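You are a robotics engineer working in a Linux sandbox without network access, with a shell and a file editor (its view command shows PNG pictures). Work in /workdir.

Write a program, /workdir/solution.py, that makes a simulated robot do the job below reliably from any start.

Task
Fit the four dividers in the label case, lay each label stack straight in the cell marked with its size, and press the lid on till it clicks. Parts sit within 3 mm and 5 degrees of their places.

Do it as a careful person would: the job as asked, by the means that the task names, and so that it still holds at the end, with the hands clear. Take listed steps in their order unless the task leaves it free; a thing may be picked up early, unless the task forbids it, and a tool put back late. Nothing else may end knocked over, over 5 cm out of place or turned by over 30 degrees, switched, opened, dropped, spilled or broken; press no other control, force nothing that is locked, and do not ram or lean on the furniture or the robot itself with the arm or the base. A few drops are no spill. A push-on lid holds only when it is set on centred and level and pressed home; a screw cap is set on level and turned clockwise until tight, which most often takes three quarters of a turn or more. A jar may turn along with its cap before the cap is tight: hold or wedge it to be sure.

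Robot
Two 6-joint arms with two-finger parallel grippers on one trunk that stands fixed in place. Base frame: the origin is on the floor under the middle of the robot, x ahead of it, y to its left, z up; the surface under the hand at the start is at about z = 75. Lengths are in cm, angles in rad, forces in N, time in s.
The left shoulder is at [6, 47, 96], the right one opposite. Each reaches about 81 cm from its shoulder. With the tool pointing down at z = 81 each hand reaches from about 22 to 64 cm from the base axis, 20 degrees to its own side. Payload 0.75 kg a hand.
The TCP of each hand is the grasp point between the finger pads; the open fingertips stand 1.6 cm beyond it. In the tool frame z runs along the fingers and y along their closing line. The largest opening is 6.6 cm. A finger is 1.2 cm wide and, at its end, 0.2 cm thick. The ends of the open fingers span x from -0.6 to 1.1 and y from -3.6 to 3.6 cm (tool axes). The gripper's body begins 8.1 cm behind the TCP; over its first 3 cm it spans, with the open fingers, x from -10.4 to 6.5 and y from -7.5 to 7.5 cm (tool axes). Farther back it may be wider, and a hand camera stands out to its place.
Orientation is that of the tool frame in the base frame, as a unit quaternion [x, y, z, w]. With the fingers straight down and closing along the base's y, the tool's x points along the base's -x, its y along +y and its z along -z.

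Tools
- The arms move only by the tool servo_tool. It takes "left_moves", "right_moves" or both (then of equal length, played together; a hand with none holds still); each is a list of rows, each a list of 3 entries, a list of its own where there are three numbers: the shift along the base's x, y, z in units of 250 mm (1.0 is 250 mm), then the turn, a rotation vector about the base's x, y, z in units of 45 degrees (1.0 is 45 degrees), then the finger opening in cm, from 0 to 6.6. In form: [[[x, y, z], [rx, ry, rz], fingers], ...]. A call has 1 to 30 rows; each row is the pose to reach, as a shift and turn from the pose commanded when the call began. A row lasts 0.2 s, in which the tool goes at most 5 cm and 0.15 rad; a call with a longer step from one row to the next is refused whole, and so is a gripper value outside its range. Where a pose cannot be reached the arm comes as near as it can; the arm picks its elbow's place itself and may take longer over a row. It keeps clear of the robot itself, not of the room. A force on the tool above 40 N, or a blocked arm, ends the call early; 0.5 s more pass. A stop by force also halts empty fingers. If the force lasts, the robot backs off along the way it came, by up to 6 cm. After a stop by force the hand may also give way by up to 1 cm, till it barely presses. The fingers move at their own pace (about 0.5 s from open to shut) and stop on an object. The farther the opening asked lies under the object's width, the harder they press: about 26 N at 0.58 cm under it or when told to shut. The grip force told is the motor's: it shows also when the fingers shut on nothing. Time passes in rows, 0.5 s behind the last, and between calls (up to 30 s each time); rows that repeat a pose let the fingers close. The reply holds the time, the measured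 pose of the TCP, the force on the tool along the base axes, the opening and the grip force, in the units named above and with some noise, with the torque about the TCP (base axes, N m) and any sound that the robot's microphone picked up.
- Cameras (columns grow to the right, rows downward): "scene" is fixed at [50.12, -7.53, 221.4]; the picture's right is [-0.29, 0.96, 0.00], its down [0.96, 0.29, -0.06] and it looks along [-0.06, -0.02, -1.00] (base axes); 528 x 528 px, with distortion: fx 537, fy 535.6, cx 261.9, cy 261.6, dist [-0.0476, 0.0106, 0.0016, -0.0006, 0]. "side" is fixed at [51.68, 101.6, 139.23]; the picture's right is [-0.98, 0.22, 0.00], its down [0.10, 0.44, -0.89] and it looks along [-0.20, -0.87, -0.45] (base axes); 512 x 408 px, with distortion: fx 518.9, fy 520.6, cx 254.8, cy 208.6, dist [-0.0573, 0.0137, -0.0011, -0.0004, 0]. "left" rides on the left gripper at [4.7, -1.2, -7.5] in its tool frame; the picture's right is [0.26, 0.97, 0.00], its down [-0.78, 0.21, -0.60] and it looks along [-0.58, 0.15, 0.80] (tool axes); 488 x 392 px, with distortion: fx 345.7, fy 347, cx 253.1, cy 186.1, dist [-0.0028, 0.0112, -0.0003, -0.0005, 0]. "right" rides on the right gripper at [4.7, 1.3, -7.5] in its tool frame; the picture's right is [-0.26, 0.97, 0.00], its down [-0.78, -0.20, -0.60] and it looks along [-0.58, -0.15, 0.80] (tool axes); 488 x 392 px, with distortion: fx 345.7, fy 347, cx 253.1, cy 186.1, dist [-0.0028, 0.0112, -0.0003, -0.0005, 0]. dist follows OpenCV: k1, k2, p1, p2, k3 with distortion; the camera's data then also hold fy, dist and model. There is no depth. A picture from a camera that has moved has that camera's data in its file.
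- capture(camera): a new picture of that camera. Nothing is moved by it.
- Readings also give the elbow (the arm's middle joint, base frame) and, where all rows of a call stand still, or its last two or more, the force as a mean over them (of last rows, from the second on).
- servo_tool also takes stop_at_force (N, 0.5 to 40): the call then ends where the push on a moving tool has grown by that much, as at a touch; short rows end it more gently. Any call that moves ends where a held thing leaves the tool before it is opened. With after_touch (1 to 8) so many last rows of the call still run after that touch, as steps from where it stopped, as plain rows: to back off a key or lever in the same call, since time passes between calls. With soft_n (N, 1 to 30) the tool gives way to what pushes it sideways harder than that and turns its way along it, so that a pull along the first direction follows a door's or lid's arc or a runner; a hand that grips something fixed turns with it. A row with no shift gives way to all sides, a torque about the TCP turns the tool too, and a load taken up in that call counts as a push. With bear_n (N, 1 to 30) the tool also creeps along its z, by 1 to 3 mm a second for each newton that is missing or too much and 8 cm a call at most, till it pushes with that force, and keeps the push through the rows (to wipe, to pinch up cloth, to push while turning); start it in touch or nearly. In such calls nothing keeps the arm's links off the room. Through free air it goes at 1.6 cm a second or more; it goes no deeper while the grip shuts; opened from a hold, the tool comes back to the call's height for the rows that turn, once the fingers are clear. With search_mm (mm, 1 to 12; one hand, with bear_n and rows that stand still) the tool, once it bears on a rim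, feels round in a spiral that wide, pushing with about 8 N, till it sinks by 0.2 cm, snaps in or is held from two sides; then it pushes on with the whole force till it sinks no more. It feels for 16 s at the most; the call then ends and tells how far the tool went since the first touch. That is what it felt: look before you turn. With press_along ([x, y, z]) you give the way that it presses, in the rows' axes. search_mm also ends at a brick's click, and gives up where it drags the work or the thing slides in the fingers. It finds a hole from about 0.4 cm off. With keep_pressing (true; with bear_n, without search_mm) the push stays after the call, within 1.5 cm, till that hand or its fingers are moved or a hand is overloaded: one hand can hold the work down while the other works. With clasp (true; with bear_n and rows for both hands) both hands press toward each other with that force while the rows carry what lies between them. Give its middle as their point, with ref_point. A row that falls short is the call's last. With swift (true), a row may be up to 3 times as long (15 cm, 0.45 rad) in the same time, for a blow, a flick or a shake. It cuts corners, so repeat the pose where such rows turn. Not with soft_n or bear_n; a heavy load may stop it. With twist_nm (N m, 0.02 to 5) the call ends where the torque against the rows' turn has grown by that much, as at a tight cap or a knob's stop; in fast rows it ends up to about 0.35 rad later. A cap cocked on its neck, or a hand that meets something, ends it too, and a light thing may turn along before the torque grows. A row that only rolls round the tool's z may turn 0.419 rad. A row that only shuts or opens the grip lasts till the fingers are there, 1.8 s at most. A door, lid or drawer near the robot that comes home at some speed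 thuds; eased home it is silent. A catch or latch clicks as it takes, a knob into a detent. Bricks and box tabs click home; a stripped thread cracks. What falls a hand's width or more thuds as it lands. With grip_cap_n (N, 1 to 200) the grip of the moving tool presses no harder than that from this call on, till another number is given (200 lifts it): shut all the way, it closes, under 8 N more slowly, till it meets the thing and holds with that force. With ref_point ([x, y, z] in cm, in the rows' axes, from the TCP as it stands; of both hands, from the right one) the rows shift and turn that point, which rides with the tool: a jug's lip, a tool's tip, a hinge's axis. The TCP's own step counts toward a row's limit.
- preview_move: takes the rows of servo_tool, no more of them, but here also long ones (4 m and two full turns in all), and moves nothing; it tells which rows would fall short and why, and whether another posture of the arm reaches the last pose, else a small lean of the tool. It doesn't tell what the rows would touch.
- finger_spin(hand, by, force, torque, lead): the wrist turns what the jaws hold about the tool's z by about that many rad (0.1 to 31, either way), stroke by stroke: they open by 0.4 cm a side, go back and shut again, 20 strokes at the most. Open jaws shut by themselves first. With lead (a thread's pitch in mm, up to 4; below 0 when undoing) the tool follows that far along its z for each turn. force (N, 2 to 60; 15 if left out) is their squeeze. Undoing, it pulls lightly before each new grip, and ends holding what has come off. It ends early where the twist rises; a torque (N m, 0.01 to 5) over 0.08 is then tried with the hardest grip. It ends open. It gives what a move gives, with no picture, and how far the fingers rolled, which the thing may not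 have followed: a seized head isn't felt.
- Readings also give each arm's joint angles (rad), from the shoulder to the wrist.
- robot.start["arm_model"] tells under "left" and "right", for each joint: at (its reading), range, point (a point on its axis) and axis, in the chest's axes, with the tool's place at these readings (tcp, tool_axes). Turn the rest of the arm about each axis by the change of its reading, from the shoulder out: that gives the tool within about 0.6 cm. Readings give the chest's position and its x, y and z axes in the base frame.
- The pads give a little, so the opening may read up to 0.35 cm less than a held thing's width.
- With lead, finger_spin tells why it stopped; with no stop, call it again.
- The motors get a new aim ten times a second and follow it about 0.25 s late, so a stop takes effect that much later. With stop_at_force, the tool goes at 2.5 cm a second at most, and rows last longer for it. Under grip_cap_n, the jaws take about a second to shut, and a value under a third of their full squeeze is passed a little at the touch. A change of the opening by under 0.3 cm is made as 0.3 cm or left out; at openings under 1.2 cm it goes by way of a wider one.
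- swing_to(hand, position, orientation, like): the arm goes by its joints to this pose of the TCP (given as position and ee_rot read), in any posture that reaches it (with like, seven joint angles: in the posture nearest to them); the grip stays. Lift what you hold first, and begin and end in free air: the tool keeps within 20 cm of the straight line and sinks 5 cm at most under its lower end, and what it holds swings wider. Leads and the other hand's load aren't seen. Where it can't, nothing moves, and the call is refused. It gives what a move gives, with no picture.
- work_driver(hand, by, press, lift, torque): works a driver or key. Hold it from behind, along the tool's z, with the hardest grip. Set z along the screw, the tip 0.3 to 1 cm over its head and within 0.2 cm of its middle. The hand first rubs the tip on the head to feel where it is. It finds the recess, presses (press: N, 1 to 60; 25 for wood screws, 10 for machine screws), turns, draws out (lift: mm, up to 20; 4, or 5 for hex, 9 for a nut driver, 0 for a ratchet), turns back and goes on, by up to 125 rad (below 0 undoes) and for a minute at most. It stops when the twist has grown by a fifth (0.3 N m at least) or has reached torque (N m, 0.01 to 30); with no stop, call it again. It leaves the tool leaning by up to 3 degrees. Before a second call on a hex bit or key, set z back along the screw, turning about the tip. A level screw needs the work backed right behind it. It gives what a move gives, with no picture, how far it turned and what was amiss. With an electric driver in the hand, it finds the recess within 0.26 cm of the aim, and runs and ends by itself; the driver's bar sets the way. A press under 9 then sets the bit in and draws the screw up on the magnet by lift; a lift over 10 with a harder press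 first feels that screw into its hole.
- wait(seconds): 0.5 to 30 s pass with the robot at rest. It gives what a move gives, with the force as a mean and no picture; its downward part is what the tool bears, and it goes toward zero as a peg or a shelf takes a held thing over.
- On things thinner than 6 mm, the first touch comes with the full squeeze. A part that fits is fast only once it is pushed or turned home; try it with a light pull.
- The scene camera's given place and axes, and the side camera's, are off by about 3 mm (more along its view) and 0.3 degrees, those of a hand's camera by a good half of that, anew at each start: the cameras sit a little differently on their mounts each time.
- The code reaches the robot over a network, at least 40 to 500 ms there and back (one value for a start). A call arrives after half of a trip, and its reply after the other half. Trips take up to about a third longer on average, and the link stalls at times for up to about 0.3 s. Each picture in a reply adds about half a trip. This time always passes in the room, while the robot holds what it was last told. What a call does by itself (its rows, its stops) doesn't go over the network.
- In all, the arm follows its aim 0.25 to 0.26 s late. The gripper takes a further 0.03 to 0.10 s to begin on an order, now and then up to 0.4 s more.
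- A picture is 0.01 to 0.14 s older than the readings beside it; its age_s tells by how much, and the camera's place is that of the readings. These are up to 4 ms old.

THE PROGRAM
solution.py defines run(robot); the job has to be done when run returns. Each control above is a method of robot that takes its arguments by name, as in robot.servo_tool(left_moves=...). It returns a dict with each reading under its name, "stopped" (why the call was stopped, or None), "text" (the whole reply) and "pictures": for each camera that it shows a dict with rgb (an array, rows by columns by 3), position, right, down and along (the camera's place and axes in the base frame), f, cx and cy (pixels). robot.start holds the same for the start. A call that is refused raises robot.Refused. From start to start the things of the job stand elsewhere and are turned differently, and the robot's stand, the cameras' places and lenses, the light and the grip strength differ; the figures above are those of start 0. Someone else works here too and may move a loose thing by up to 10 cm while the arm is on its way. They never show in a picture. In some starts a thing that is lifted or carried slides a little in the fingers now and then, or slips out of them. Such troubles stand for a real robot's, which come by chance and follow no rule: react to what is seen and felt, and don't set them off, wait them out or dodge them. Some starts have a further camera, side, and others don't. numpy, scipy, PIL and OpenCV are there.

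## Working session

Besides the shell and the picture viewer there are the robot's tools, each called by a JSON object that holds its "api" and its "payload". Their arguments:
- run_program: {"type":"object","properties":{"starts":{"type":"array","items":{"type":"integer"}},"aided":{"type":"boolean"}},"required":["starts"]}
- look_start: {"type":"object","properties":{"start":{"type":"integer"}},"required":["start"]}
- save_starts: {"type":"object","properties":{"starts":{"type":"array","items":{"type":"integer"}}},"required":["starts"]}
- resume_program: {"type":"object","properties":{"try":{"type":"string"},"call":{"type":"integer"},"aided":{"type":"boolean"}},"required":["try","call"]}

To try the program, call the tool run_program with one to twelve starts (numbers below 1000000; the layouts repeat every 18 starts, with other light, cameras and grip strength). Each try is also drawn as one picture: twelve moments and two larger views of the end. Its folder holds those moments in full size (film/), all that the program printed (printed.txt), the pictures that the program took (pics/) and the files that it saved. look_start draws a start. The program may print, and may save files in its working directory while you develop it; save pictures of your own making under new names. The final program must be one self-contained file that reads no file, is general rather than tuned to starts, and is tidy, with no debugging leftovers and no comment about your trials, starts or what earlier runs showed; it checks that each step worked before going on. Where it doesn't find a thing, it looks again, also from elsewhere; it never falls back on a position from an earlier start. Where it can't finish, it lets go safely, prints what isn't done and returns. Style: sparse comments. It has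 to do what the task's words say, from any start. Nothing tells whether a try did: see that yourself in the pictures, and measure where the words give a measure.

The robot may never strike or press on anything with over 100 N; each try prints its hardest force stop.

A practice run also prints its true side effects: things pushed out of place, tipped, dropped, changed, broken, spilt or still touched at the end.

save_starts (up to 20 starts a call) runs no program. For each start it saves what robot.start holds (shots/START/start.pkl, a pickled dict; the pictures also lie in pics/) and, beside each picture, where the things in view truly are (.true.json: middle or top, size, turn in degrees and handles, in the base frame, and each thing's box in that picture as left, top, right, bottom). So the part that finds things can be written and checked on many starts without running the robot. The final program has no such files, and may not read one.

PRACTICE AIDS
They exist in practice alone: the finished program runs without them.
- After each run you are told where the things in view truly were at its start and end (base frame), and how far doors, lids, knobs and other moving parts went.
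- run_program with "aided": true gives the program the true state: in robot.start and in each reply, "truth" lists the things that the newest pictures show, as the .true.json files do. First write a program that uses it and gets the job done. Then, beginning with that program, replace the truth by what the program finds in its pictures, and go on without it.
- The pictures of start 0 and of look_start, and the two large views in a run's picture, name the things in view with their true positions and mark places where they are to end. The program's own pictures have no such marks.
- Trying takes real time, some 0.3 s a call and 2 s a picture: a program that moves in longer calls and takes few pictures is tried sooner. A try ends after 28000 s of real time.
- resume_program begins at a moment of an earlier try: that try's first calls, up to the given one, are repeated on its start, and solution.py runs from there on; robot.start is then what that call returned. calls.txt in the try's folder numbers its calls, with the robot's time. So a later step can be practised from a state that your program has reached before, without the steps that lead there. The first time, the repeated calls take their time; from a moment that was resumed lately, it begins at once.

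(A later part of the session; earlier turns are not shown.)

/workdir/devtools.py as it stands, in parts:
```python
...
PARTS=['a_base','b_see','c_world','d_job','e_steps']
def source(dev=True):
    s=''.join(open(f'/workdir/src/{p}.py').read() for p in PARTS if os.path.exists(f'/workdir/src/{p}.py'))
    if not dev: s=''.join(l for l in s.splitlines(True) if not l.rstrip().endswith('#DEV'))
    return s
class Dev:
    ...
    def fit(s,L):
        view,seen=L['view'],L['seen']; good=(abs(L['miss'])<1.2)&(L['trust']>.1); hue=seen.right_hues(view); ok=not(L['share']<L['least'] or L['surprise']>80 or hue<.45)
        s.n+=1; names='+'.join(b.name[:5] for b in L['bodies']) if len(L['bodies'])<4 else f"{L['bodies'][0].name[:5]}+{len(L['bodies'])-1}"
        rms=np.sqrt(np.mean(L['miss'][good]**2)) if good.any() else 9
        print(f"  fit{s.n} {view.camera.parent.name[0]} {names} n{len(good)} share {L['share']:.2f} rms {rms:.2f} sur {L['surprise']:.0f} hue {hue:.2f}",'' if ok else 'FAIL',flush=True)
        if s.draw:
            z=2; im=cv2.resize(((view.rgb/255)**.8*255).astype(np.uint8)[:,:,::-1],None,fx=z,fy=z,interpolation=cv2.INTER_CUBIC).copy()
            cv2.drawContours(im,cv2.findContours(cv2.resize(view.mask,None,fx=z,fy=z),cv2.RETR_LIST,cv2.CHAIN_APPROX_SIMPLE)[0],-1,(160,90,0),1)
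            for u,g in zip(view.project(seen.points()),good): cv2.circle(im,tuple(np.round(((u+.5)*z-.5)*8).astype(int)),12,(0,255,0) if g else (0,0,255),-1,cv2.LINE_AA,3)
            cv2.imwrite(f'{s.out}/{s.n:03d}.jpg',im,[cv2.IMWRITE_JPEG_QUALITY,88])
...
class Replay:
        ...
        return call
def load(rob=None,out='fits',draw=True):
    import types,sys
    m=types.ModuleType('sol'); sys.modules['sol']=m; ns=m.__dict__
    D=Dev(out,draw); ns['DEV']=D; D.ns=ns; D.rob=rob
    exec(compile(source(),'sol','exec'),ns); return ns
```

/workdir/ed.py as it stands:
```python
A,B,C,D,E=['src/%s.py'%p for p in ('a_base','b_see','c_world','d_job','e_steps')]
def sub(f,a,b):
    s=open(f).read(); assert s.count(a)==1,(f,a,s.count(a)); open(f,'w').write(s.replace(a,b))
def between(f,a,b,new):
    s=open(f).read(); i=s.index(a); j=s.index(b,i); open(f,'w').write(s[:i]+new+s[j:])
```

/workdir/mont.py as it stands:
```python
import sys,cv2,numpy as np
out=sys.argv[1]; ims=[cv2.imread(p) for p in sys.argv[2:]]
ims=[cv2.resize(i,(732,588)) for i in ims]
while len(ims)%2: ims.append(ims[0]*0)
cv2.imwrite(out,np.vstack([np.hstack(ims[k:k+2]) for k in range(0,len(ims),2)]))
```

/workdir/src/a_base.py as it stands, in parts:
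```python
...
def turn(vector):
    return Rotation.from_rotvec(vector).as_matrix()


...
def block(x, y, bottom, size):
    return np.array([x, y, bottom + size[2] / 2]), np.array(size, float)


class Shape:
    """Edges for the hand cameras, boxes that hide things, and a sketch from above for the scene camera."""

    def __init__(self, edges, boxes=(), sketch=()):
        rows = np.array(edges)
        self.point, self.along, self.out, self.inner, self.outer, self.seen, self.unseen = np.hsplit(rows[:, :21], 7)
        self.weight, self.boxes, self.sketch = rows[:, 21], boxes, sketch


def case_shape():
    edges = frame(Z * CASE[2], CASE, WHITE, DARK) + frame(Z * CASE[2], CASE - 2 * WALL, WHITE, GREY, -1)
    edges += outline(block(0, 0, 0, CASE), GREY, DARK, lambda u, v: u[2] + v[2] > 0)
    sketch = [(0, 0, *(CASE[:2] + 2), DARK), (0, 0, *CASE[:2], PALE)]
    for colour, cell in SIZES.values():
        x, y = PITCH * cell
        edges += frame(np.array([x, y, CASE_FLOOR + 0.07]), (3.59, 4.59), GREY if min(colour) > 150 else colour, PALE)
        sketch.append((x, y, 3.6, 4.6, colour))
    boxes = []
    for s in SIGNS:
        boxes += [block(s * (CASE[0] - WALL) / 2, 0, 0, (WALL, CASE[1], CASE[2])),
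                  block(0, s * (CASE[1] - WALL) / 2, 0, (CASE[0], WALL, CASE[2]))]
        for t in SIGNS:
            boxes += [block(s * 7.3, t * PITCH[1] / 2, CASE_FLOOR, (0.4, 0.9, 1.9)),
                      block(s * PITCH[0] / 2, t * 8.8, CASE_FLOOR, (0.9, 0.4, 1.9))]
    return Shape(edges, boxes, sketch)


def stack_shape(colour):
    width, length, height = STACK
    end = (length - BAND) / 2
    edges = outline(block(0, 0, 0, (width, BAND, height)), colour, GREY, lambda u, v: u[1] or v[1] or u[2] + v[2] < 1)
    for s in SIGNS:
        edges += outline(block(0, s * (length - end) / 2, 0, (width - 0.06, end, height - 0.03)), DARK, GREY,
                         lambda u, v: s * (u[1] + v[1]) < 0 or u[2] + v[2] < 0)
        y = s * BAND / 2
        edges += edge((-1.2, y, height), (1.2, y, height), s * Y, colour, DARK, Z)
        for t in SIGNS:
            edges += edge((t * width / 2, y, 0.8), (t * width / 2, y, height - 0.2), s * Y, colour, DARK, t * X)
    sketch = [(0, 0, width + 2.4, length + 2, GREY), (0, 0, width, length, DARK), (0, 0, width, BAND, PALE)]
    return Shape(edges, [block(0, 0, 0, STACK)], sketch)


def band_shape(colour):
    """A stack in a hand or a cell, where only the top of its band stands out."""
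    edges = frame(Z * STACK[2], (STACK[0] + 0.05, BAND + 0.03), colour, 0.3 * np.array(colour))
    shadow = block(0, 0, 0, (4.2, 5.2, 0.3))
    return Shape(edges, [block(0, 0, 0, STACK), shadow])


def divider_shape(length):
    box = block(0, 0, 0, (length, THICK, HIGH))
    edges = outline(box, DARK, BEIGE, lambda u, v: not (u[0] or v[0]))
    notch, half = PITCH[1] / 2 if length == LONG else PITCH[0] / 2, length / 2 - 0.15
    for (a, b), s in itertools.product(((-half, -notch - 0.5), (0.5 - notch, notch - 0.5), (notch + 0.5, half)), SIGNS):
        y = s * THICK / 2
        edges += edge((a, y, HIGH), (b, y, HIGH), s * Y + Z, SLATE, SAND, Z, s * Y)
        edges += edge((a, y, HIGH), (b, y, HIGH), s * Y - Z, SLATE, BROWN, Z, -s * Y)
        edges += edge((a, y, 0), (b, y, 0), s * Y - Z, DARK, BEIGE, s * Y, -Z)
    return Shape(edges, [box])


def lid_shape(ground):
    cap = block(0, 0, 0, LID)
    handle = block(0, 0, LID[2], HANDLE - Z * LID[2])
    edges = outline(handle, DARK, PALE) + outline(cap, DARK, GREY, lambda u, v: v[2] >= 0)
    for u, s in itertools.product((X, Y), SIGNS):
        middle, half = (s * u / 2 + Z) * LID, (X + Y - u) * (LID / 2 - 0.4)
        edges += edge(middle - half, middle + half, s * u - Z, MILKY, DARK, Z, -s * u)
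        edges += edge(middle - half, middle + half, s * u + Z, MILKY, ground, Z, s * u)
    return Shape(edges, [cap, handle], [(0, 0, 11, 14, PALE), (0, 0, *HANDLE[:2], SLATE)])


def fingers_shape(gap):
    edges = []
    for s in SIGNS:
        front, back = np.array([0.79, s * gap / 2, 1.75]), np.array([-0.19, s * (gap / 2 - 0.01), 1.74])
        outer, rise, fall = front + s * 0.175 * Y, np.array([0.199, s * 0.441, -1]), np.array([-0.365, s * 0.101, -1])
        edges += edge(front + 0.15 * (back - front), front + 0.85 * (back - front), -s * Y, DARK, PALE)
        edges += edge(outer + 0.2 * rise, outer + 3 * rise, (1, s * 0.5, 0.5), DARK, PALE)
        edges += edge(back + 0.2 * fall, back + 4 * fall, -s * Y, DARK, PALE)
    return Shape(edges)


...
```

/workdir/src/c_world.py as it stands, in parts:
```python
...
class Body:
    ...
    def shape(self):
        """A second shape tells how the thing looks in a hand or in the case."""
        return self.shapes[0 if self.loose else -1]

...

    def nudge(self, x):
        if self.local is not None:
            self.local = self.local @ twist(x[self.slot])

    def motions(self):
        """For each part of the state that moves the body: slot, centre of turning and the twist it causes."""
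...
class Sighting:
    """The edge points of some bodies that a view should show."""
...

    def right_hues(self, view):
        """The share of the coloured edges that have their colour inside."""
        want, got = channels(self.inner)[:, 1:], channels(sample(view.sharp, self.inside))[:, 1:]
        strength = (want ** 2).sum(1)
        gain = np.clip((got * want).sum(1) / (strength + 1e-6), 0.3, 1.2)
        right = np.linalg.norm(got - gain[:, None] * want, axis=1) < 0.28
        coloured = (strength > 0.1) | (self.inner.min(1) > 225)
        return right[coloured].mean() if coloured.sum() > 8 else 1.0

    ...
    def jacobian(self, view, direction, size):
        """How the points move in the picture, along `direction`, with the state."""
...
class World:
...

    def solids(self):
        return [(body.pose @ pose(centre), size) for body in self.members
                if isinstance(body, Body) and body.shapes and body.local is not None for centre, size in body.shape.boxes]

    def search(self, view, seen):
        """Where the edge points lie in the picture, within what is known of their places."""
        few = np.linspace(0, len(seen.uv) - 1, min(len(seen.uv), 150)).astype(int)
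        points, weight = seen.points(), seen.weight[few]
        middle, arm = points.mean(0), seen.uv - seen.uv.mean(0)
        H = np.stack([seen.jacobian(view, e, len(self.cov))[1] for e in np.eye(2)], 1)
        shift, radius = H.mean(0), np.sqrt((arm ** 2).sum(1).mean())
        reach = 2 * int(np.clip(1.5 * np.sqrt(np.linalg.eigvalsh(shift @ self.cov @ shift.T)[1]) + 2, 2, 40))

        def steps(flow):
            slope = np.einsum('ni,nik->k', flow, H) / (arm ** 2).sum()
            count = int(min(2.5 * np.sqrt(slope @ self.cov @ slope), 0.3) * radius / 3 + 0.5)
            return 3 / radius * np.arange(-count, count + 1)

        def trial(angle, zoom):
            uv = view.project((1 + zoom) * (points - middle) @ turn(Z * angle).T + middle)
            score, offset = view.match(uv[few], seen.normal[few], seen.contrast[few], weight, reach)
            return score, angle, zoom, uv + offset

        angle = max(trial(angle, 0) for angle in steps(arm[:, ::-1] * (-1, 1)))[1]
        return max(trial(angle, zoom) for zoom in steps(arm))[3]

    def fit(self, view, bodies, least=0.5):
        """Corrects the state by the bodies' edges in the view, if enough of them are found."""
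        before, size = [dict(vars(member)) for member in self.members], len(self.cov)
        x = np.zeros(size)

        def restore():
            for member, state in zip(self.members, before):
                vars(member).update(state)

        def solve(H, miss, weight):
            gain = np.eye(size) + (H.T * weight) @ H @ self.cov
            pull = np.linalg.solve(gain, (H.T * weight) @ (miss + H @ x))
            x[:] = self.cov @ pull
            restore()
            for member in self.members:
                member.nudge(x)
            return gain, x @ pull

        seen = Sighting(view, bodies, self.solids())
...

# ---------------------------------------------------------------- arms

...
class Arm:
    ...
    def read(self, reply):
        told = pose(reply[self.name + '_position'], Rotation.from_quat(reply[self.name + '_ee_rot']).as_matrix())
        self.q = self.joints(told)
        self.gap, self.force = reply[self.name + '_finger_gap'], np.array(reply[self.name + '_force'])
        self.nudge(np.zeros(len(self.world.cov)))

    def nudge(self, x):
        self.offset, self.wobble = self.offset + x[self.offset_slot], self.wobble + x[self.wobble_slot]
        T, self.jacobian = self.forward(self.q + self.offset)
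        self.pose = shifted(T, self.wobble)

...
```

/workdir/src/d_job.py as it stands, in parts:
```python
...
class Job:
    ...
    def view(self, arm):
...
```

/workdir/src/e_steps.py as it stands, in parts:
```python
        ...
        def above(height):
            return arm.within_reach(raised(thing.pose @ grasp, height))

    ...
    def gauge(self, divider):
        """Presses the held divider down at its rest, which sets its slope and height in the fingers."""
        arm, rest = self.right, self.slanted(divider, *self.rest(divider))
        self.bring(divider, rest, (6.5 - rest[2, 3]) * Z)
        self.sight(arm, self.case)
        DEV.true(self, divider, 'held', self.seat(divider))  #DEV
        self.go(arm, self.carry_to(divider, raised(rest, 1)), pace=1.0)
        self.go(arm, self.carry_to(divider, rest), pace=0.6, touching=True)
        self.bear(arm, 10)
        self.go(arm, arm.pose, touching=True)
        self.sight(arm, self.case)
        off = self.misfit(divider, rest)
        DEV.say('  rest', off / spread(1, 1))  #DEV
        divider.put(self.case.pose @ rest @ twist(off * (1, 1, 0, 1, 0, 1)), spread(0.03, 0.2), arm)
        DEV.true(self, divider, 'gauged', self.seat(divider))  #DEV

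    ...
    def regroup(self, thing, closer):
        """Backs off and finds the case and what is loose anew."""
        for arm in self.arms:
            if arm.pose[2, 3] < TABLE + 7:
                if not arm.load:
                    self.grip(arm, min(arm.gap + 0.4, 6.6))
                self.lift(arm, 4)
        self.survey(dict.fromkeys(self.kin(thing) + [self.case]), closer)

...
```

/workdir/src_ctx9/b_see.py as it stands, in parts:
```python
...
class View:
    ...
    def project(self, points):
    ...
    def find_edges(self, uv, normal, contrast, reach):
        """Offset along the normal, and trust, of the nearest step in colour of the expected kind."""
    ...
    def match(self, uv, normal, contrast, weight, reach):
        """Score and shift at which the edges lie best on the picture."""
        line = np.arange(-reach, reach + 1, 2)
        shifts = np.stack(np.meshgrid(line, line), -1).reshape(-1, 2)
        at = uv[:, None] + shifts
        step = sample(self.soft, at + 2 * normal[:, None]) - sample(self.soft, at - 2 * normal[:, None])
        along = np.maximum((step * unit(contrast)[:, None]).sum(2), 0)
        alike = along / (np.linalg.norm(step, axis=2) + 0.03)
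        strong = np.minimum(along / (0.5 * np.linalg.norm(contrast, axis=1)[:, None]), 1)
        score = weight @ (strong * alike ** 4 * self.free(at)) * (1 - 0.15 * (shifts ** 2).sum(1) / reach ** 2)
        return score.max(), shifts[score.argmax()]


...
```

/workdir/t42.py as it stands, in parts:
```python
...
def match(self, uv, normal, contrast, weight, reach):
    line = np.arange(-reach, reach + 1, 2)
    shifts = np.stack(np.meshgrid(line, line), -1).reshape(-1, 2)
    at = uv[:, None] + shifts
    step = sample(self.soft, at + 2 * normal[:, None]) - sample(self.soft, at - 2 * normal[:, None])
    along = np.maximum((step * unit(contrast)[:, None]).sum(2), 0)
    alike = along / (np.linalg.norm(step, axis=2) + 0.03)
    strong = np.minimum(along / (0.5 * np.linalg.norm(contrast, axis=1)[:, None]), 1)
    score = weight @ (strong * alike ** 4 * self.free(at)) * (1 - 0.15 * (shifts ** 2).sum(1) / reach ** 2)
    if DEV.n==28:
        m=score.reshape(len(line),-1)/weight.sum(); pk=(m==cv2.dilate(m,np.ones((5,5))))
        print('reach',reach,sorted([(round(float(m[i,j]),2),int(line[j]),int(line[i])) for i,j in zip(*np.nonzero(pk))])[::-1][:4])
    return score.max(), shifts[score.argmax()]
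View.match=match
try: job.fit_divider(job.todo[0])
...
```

```bash
cd /workdir && cp -r src src_027 && cat > e3.py <<'EOF'
from ed import *
sub(B, '''        """Score and shift at which the edges lie best on the picture."""''', '''        """Scores and shifts at which the edges lie best on the picture."""''')
sub(B, """        return score.max(), shifts[score.argmax()]
""", """        peak = score == cv2.dilate(score.reshape(len(line), -1), np.ones((5, 5))).ravel()
        return [(score[k], shifts[k]) for k in np.argsort(-score * peak)[:3] if peak[k]]
""")
between(C, "    def search(self, view, seen):", "# ---------------------------------------------------------------- arms", '''    def search(self, view, seen):
        """Guesses at where the edge points lie in the picture, within what is known of their places; the best first."""
        few = np.linspace(0, len(seen.uv) - 1, min(len(seen.uv), 150)).astype(int)
        points, weight = seen.points(), seen.weight[few]
        middle, arm = points.mean(0), seen.uv - seen.uv.mean(0)
        H = np.stack([seen.jacobian(view, e, len(self.cov))[1] for e in np.eye(2)], 1)
        shift, radius = H.mean(0), np.sqrt((arm ** 2).sum(1).mean())
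        reach = 2 * int(np.clip(1.5 * np.sqrt(np.linalg.eigvalsh(shift @ self.cov @ shift.T)[1]) + 2, 2, 40))

        def steps(flow):
            slope = np.einsum('ni,nik->k', flow, H) / (arm ** 2).sum()
            count = int(min(2.5 * np.sqrt(slope @ self.cov @ slope), 0.3) * radius / 3 + 0.5)
            return 3 / radius * np.arange(-count, count + 1)

        def trials(angles, zooms):
            for angle, zoom in itertools.product(angles, zooms):
                uv = view.project((1 + zoom) * (points - middle) @ turn(Z * angle).T + middle)
                for score, offset in view.match(uv[few], seen.normal[few], seen.contrast[few], weight, reach):
                    yield score, angle, uv + offset

        guesses = sorted(trials(steps(arm[:, ::-1] * (-1, 1)), [0]), key=lambda guess: -guess[0])
        guesses = sorted([*trials([guesses[0][1]], steps(arm)), *guesses], key=lambda guess: -guess[0])
        distinct = []
        for score, _, uv in guesses:
            if score >= 0.6 * guesses[0][0] and all(np.linalg.norm(uv - other, axis=1).mean() > 6 for other in distinct):
                distinct.append(uv)
        return distinct[:4]

    def refine(self, view, seen, found, least):
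        """Fits the edges from a guess. Gives the merit, the correction and its gain, and leaves the state as it was."""
        before, size = [dict(vars(member)) for member in self.members], len(self.cov)
        x = np.zeros(size)

        def restore():
            for member, state in zip(self.members, before):
                vars(member).update(state)

        def solve(H, miss, weight):
            gain = np.eye(size) + (H.T * weight) @ H @ self.cov
            pull = np.linalg.solve(gain, (H.T * weight) @ (miss + H @ x))
            x[:] = self.cov @ pull
            restore()
            self.nudge(x)
            return gain, x @ pull

        for _ in range(2):
            (uv, across), (_, down) = (seen.jacobian(view, e, size) for e in np.eye(2))
            solve(np.r_[across, down], (found - uv).T.ravel(), 1 / len(uv))
        for reach in (6, 4, 2.5, 2):
            seen = Sighting(view, seen.bodies, self.solids())
            if len(seen.uv) < 12:
                restore()
                return 0, x, None
            offset, trust = view.find_edges(seen.uv, seen.normal, seen.outer - seen.inner, reach)
            found = seen.uv + offset[:, None] * seen.normal
            for _ in range(3):
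                uv, H = seen.jacobian(view, seen.normal, size)
                miss = ((found - uv) * seen.normal).sum(1)
                gain, surprise = solve(H, miss, trust / (1 + (3.5 * miss / reach) ** 2) ** 2)
        share, worst = seen.shares((abs(miss) < 1.2) & (trust > 0.1))
        sound = share >= least[0] and worst >= least[1] and surprise < 80 and seen.right_hues(view) > 0.45
        DEV.fit(locals())  #DEV
        restore()
        return sound * share * (1 - surprise / 200), x, gain

    def fit(self, view, bodies):
        """Corrects the state by the bodies' edges in the view, if enough of them are found."""
        seen, best = Sighting(view, bodies, self.solids()), (0, None, None)
        for found in self.search(view, seen) if len(seen.uv) >= 12 else []:
            best = max(best, self.refine(view, seen, found, bodies[0].shape.least), key=lambda result: result[0])
            if best[0] > 0.85:
                break
        merit, x, gain = best
        if merit:
            self.nudge(x)
            cov = self.cov @ np.linalg.inv(gain)
            self.cov = (cov + cov.T) / 2
        return merit > 0


''')
sub(C, '''    def solids(self):''', '''    def nudge(self, x):
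        for member in self.members:
            member.nudge(x)

    def solids(self):''')
sub(C, '''    def right_hues(self, view):''', '''    def shares(self, good):
        """The share of good points, in all and in the direction where it is least."""
        spans = [(self.normal.T * self.weight * part) @ self.normal + 0.1 * np.eye(2) for part in (1, good)]
        return np.average(good, weights=self.weight), np.linalg.eigvals(np.linalg.solve(*spans)).real.min()

    def right_hues(self, view):''')
EOF
python e3.py && grep -n "least" src/*.py
```

```text
src/c_world.py:81:        """The share of good points, in all and in the direction where it is least."""
src/c_world.py:165:    def refine(self, view, seen, found, least):
src/c_world.py:197:        sound = share >= least[0] and worst >= least[1] and surprise < 80 and seen.right_hues(view) > 0.45
src/c_world.py:206:            best = max(best, self.refine(view, seen, found, bodies[0].shape.least), key=lambda result: result[0])
src/d_job.py:83:        """Lines the tool up along these of its axes and in yaw with the wrist, whose joints have the least play."""
src/d_job.py:123:            arm.fingers_seen += self.world.fit(view, [arm.fingers], least=0.55)
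src/d_job.py:128:    def spot(self, view, *bodies, least=0.5):
src/d_job.py:133:            if self.world.fit(view, bodies, least):
src/d_job.py:140:        least = 0.6 if thing is self.case else 0.35 if thing in self.dividers else 0.45
src/d_job.py:141:        self.doubted = None if self.spot(view, *bodies, least=least) else thing
src/d_job.py:281:            seen.append([self.spot(self.view(arm), case, least=0.6) for arm in (self.right, self.left)])
src/e_steps.py:77:        shows = self.spot(view, self.case, least=0.55)
src/e_steps.py:78:        self.spot(view, lid, least=0.45)
src/e_steps.py:303:        self.world.fit(view, [self.case], least=0.6)
```

```bash
cd /workdir && cat > e4.py <<'EOF'
from ed import *
sub(A, '''    """Edges for the hand cameras, boxes that hide things, and a sketch from above for the scene camera."""

    def __init__(self, edges, boxes=(), sketch=()):''', '''    """Edges, the shares of them that a fit must find, boxes that hide things, and a sketch from above."""

    def __init__(self, edges, least, boxes=(), sketch=()):''')
sub(A, "self.weight, self.boxes, self.sketch = rows[:, 21], boxes, sketch", "self.weight, self.least, self.boxes, self.sketch = rows[:, 21], least, boxes, sketch")
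sub(A, "    return Shape(edges, boxes, sketch)", "    return Shape(edges, (0.55, 0.4), boxes, sketch)")
sub(A, "Shape(edges, [block(0, 0, 0, STACK)], sketch)", "Shape(edges, (0.45, 0), [block(0, 0, 0, STACK)], sketch)")
sub(A, "Shape(edges, [block(0, 0, 0, STACK), shadow])", "Shape(edges, (0.5, 0), [block(0, 0, 0, STACK), shadow])")
sub(A, "Shape(edges, [box])", "Shape(edges, (0.35, 0), [box])")
sub(A, "Shape(edges, [cap, handle],", "Shape(edges, (0.45, 0), [cap, handle],")
sub(A, "    return Shape(edges)\n", "    return Shape(edges, (0.55, 0))\n")
sub(D, "[arm.fingers], least=0.55)", "[arm.fingers])")
sub(D, "*bodies, least=0.5):", "*bodies):")
sub(D, "fit(view, bodies, least)", "fit(view, bodies)")
sub(D, "        least = 0.6 if thing is self.case else 0.35 if thing in self.dividers else 0.45\n", "")
sub(D, "*bodies, least=least)", "*bodies)")
sub(D, "case, least=0.6)", "case)")
sub(E, "self.case, least=0.55)", "self.case)")
sub(E, "lid, least=0.45)", "lid)")
sub(E, "[self.case], least=0.6)", "[self.case])")
sub(C, "def refine(self, view, seen, found, least):", "def refine(self, view, seen, found):")
sub(C, "        sound = share >= least[0] and worst >= least[1] and surprise < 80 and seen.right_hues(view) > 0.45\n        DEV.fit(locals())  #DEV", "        sound = np.greater_equal(shares, seen.bodies[0].shape.least).all() and surprise < 80 and seen.right_hues(view) > 0.45\n        DEV.fit(locals())  #DEV")
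sub(C, "share, worst = seen.shares(", "shares = seen.shares(")
sub(C, "return sound * share * (1", "return sound * shares[0] * (1")
sub(C, "self.refine(view, seen, found, bodies[0].shape.least)", "self.refine(view, seen, found)")
sub('devtools.py', "ok=not(L['share']<L['least'] or L['surprise']>80 or hue<.45)", "ok=L['sound'] if 'sound' in L else not(L['share']<L['least'] or L['surprise']>80 or hue<.45); sh=L.get('shares') or (L['share'],0)")
sub('devtools.py', "share {L['share']:.2f} rms", "share {sh[0]:.2f} {sh[1]:.2f} rms")
sub('devtools.py', "L['bodies'][0].name[:5]}+{len(L['bodies'])-1}\"", "seen.bodies[0].name[:5]}+{len(seen.bodies)-1}\"")
sub('devtools.py', "for b in L['bodies']) if len(L['bodies'])<4", "for b in seen.bodies) if len(seen.bodies)<4")
sub('devtools.py', "def source(dev=True):\n    s=''.join(open(f'/workdir/src/{p}.py').read() for p in PARTS if os.path.exists(f'/workdir/src/{p}.py'))", "def source(dev=True,src='src'):\n    s=''.join(open(f'/workdir/{src}/{p}.py').read() for p in PARTS)")
sub('devtools.py', "def load(rob=None,out='fits',draw=True):", "def load(rob=None,out='fits',draw=True,src='src'):")
sub('devtools.py', "exec(compile(source(),'sol','exec'),ns)", "exec(compile(source(src=src),'sol','exec'),ns)")
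EOF
python e4.py && cat > t43.py <<'EOF'
# drives a tape with the old code and runs the new fit beside each old one
import devtools,numpy as np,cv2,sys,io,contextlib,time,types
d=sys.argv[1]; src=sys.argv[2]
rob=devtools.Replay(d); new=devtools.load(rob,'/tmp/fits',draw=False); old=devtools.load(rob,'/tmp/fits',draw=False,src=src)
old['DEV'].quiet=True
LE={'case':(.55,.4),'lid':(.45,0),'fingers':(.55,0),'long divider':(.35,0),'short divider':(.35,0)}
ofit=old['World'].fit; out=sys.stdout; T=[0,0]
def fit(self,view,bodies,least=.5):
    st=[dict(vars(m)) for m in self.members]; cov=self.cov.copy()
    b=bodies[0]; b.shape.least=LE.get(b.name,(.45 if b.loose else .5,0))
    w=new['World'].__new__(new['World']); w.members=self.members; w.cov=cov; w.solids=self.solids
    view.match=types.MethodType(new['View'].match,view)
    s=io.StringIO(); t=time.process_time()
    with contextlib.redirect_stdout(s): ok1=w.fit(view,bodies)
    T[0]+=time.process_time()-t
    P1=old['inv'](view.camera.pose)@b.pose; del view.match
    for m,q in zip(self.members,st): vars(m).update(q)
    s0=io.StringIO(); t=time.process_time()
    with contextlib.redirect_stdout(s0): ok0=ofit(self,view,bodies,least)
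    T[1]+=time.process_time()-t
    P0=old['inv'](view.camera.pose)@b.pose; e=np.linalg.norm(P1[:3,3]-P0[:3,3])
    L=s.getvalue().splitlines(); f=lambda l:' '.join(l.split()[3:7])+' '+' '.join(l.split()[9:])
    worst=max([float(l.split()[6]) for l in L] or [1])
    if ok0!=ok1 or e>.06 or (b.name=='case' and worst<.6): print(s0.getvalue().strip(),'| d %.2f'%e,ok1,'|',' ; '.join(map(f,L)),file=out,flush=True)
    return ok0
old['World'].fit=fit
with contextlib.redirect_stdout(io.StringIO()):
    try: old['run'](rob)
    except devtools.End as e: print(e,file=out)
print(d,rob.n,T)
EOF
export OMP_NUM_THREADS=1; nproc; for s in 1046 301 1221 2014; do (timeout 560 python t43.py runs/027_start$s src_027 > /tmp/o$s.txt 2>&1 &) ; done; sleep 100; tail -n 40 /tmp/o{1046,301,1221,2014}.txt | cut -c1-260
```

```text
1
==> /tmp/o1046.txt <==
fit1 r finge n58 share 0.47 0.00 rms 0.31 sur 1 hue 1.00 FAIL | d 0.24 True | n58 share 0.47 0.33 sur 1 hue 1.00 FAIL ; n58 share 0.79 0.67 sur 2 hue 1.00 ; n58 share 0.79 0.67 sur 2 hue 1.00 ; n58 share 0.43 0.29 sur 1 hue 1.00 FAIL
fit29 r case n155 share 0.69 0.00 rms 0.11 sur 2 hue 0.72 | d 0.56 True | n155 share 0.69 0.47 sur 2 hue 0.72 ; n142 share 1.00 1.00 sur 2 hue 1.00
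fit30 r case n152 share 0.64 0.00 rms 0.25 sur 1 hue 0.71 | d 1.05 True | n152 share 0.64 0.50 sur 1 hue 0.71 ; n153 share 0.63 0.43 sur 1 hue 0.74 ; n140 share 1.00 1.00 sur 8 hue 1.00
fit31 r case n153 share 0.64 0.00 rms 0.24 sur 1 hue 0.71 | d 1.04 True | n153 share 0.64 0.49 sur 1 hue 0.71 ; n152 share 0.68 0.47 sur 4 hue 0.72 ; n144 share 0.45 0.20 sur 1 hue 0.68 FAIL ; n138 share 1.00 1.00 sur 15 hue 1.00
fit32 r case n232 share 0.50 0.00 rms 0.33 sur 2 hue 0.65 FAIL | d 0.20 True | n232 share 0.50 0.25 sur 2 hue 0.65 FAIL ; n231 share 0.58 0.42 sur 6 hue 0.65 ; n219 share 0.58 0.23 sur 16 hue 0.66 FAIL
fit33 r case n231 share 0.57 0.00 rms 0.33 sur 0 hue 0.65 FAIL | d 1.19 True | n231 share 0.57 0.41 sur 0 hue 0.65 ; n223 share 1.00 1.00 sur 3 hue 1.00
fit36 r case n152 share 0.44 0.00 rms 0.47 sur 16 hue 0.71 FAIL | d 0.00 False | n152 share 0.44 0.25 sur 16 hue 0.71 FAIL ; n153 share 0.40 0.34 sur 24 hue 0.77 FAIL ; n153 share 0.53 0.34 sur 26 hue 0.71 FAIL ; n144 share 0.37 0.21 sur 8 hue 0.71 FAIL
fit37 r case n149 share 0.54 0.00 rms 0.24 sur 1 hue 0.64 FAIL | d 1.57 True | n149 share 0.54 0.43 sur 1 hue 0.64 FAIL ; n152 share 0.57 0.31 sur 3 hue 0.75 FAIL ; n146 share 1.00 1.00 sur 5 hue 1.00
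fit40 r case n150 share 0.45 0.00 rms 0.48 sur 9 hue 0.71 FAIL | d 0.00 False | n150 share 0.45 0.23 sur 9 hue 0.71 FAIL ; n152 share 0.49 0.34 sur 17 hue 0.78 FAIL ; n154 share 0.47 0.26 sur 11 hue 0.74 FAIL ; n142 share 0.40 0.23 sur 4 hue 0.72 FAIL
fit41 r case n151 share 0.67 0.00 rms 0.10 sur 2 hue 0.73 | d 0.58 True | n151 share 0.67 0.46 sur 2 hue 0.73 ; n147 share 1.00 1.00 sur 4 hue 1.00
fit42 r case n218 share 0.69 0.00 rms 0.17 sur 5 hue 0.66 | d 0.00 True | n218 share 0.69 0.43 sur 5 hue 0.66
fit43 r case n145 share 0.66 0.00 rms 0.13 sur 0 hue 0.63 | d 0.45 True | n145 share 0.66 0.47 sur 0 hue 0.63 ; n140 share 1.00 1.00 sur 31 hue 1.00 ; n145 share 0.63 0.49 sur 17 hue 0.65
fit44 r case n153 share 0.63 0.00 rms 0.15 sur 2 hue 0.82 | d 0.76 True | n153 share 0.63 0.44 sur 2 hue 0.82 ; n141 share 1.00 1.00 sur 11 hue 1.00
fit45 r case n149 share 0.66 0.00 rms 0.22 sur 1 hue 0.68 | d 1.07 True | n149 share 0.66 0.54 sur 1 hue 0.68 ; n151 share 0.64 0.44 sur 1 hue 0.74 ; n146 share 1.00 1.00 sur 11 hue 1.00
fit46 r case n148 share 0.64 0.00 rms 0.19 sur 2 hue 0.68 | d 0.33 True | n148 share 0.64 0.50 sur 2 hue 0.68 ; n147 share 0.41 0.15 sur 2 hue 0.65 FAIL ; n150 share 0.65 0.46 sur 5 hue 0.73 ; n148 share 0.64 0.50 sur 2 hue 0.68
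fit47 r case n142 share 0.63 0.00 rms 0.18 sur 1 hue 0.67 | d 0.00 True | n142 share 0.63 0.48 sur 1 hue 0.67 ; n139 share 0.38 0.09 sur 0 hue 0.64 FAIL ; n142 share 0.64 0.45 sur 10 hue 0.65 ; n134 share 0.42 0.16 sur 2 hue 0.66 FAIL
fit50 r case n176 share 0.53 0.00 rms 0.40 sur 1 hue 0.60 FAIL | d 0.46 True | n176 share 0.53 0.31 sur 1 hue 0.60 FAIL ; n178 share 0.64 0.44 sur 14 hue 0.62
fit51 r case n176 share 0.58 0.00 rms 0.48 sur 0 hue 0.62 FAIL | d 1.08 True | n176 share 0.58 0.39 sur 0 hue 0.62 FAIL ; n183 share 0.97 0.94 sur 2 hue 1.00
fit143 l lid n168 share 0.62 0.00 rms 0.56 sur 2 hue 1.00 | d 0.13 True | n168 share 0.62 0.53 sur 2 hue 1.00 ; n168 share 0.65 0.63 sur 2 hue 1.00 ; n182 share 0.42 0.33 sur 7 hue 1.00 FAIL
fit146 l case n85 share 0.62 0.00 rms 0.24 sur 1 hue 1.00 | d 0.00 True | n85 share 0.62 0.52 sur 1 hue 1.00
runs/027_start1046 512 [24.85080594599998, 21.594119313]

==> /tmp/o301.txt <==
fit77 r XXXL n76 share 0.66 0.00 rms 0.24 sur 1 hue 1.00 | d 0.52 True | n76 share 0.66 0.34 sur 1 hue 1.00 ; n76 share 0.66 0.34 sur 1 hue 1.00 ; n76 share 0.66 0.34 sur 1 hue 1.00 ; n76 share 0.71 0.53 sur 5 hue 1.00
fit99 r M n76 share 0.67 0.00 rms 0.32 sur 1 hue 1.00 | d 0.50 True | n76 share 0.67 0.36 sur 1 hue 1.00 ; n76 share 0.59 0.19 sur 2 hue 1.00 ; n76 share 0.70 0.51 sur 6 hue 1.00 ; n76 share 0.67 0.36 sur 1 hue 1.00
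runs/027_start301 446 [16.702648510999982, 14.801196183000002]

==> /tmp/o1221.txt <==
fit36 r case n100 share 0.70 0.00 rms 0.11 sur 2 hue 1.00 | d 0.64 True | n100 share 0.70 0.49 sur 2 hue 1.00 ; n88 share 0.78 0.66 sur 2 hue 0.71 ; n90 share 0.77 0.67 sur 4 hue 0.84 ; n95 share 0.46 0.02 sur 1 hue 0.69 FAIL
fit37 r case n97 share 0.69 0.00 rms 0.16 sur 1 hue 1.00 | d 0.85 True | n97 share 0.69 0.43 sur 1 hue 1.00 ; n93 share 0.50 0.05 sur 1 hue 0.69 FAIL ; n94 share 0.77 0.66 sur 6 hue 0.84 ; n89 share 0.75 0.70 sur 11 hue 0.71
fit38 r case n87 share 0.66 0.00 rms 0.11 sur 2 hue 1.00 | d 0.64 True | n87 share 0.66 0.38 sur 2 hue 1.00 FAIL ; n87 share 0.50 0.03 sur 1 hue 0.72 FAIL ; n89 share 0.76 0.67 sur 8 hue 0.69
fit39 l finge n58 share 0.55 0.00 rms 0.25 sur 0 hue 1.00 FAIL | d 0.02 True | n58 share 0.55 0.39 sur 0 hue 1.00 FAIL ; n58 share 0.63 0.53 sur 0 hue 1.00 ; n58 share 0.63 0.53 sur 0 hue 1.00
fit48 l XL n46 share 0.75 0.00 rms 0.23 sur 0 hue 1.00 | d 0.15 True | n46 share 0.75 0.51 sur 0 hue 1.00 ; n46 share 0.89 0.80 sur 1 hue 1.00
runs/027_start1221 387 [16.915103237000004, 14.59108862400006]

==> /tmp/o2014.txt <==
fit13 r long +3 n404 share 0.71 0.00 rms 0.38 sur 4 hue 1.00 | d 0.29 True | +3 n404 share 0.71 0.38 sur 4 hue 1.00 ; +3 n412 share 0.71 0.38 sur 5 hue 1.00 ; +3 n396 share 0.62 0.39 sur 3 hue 1.00 ; +3 n404 share 0.62 0.43 sur 3 hue 1.00
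fit58 r case n141 share 0.77 0.00 rms 0.19 sur 1 hue 1.00 | d 0.00 True | n141 share 0.77 0.54 sur 1 hue 1.00
fit88 r XXXL n76 share 0.58 0.00 rms 0.43 sur 1 hue 1.00 | d 0.54 True | n76 share 0.58 0.17 sur 1 hue 1.00 ; n76 share 0.58 0.17 sur 1 hue 1.00 ; n76 share 0.73 0.57 sur 2 hue 1.00 ; n76 share 0.73 0.57 sur 2 hue 1.00
fit108 r case n65 share 0.56 0.00 rms 0.30 sur 1 hue 1.00 FAIL | d 0.07 True | n65 share 0.56 0.52 sur 1 hue 1.00 ; n65 share 0.56 0.52 sur 1 hue 1.00
fit117 r case n130 share 0.75 0.00 rms 0.26 sur 0 hue 1.00 | d 0.00 True | n130 share 0.75 0.55 sur 0 hue 1.00 ; n114 share 0.59 0.08 sur 9 hue 0.71 FAIL
fit119 r case n47 share 0.82 0.00 rms 0.16 sur 1 hue 1.00 | d 0.00 True | n47 share 0.82 0.54 sur 1 hue 1.00
runs/027_start2014 545 [19.601081174999983, 16.647841437999986]
```

```bash
cd /workdir && python mont.py m1.png runs/027_start301/fits/077.jpg runs/027_start301/fits/099.jpg runs/027_start2014/fits/088.jpg runs/027_start2014/fits/013.jpg runs/027_start1221/fits/036.jpg runs/027_start1221/fits/048.jpg; cat runs/02[0-7]*/log.txt | grep -E "^  fit[0-9]+ . case" | awk '{s=$6; h=$12; b=(s>0.85)?"hi":(s>0.72)?"mid":(s>0.55)?"low":"bad"; k=b" "int(h*20)/20; n[k]++} END{for(k in n) print k,n[k]}' | sort; grep -A8 "fit77 " runs/027_start301/log.txt | grep -E "fit|pick";  grep -A8 "fit99 " runs/027_start301/log.txt | grep -E "fit|pick"; grep -A8 "fit88 " runs/027_start2014/log.txt | grep -E "fit|pick"
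```

```text
bad 0 6
bad 0.3 1
bad 0.6 2
bad 0.65 1
bad 0.7 2
bad 0.75 1
bad 0.85 1
bad 0.9 2
bad 1 4
hi 0.65 1
hi 0.7 4
hi 0.75 3
hi 0.8 13
hi 0.85 18
hi 0.9 26
hi 0.95 137
hi 1 836
low 0 4
low 0.6 2
low 0.65 5
low 0.7 5
low 0.75 1
low 0.8 4
low 0.85 7
low 0.9 12
low 0.95 21
low 1 21
mid 0.6 1
mid 0.65 1
mid 0.7 1
mid 0.75 2
mid 0.8 4
mid 0.85 8
mid 0.9 14
mid 0.95 62
mid 1 88
  fit77 r XXXL n76 share 0.66 rms 0.24 sur 1 hue 1.00 
  fit78 r XXXL n63 share 0.79 rms 0.31 sur 2 hue 1.00 
  pick true-est [-0.23 -0.25]
  fit99 r M n76 share 0.67 rms 0.32 sur 1 hue 1.00 
  fit100 r M n62 share 0.86 rms 0.40 sur 4 hue 1.00 
  pick true-est [-0.1  -0.13]
  fit88 r XXXL n76 share 0.58 rms 0.43 sur 1 hue 1.00 
  fit89 r XXXL n60 share 0.77 rms 0.47 sur 0 hue 1.00 
  pick true-est [-0.1  0.3]
```

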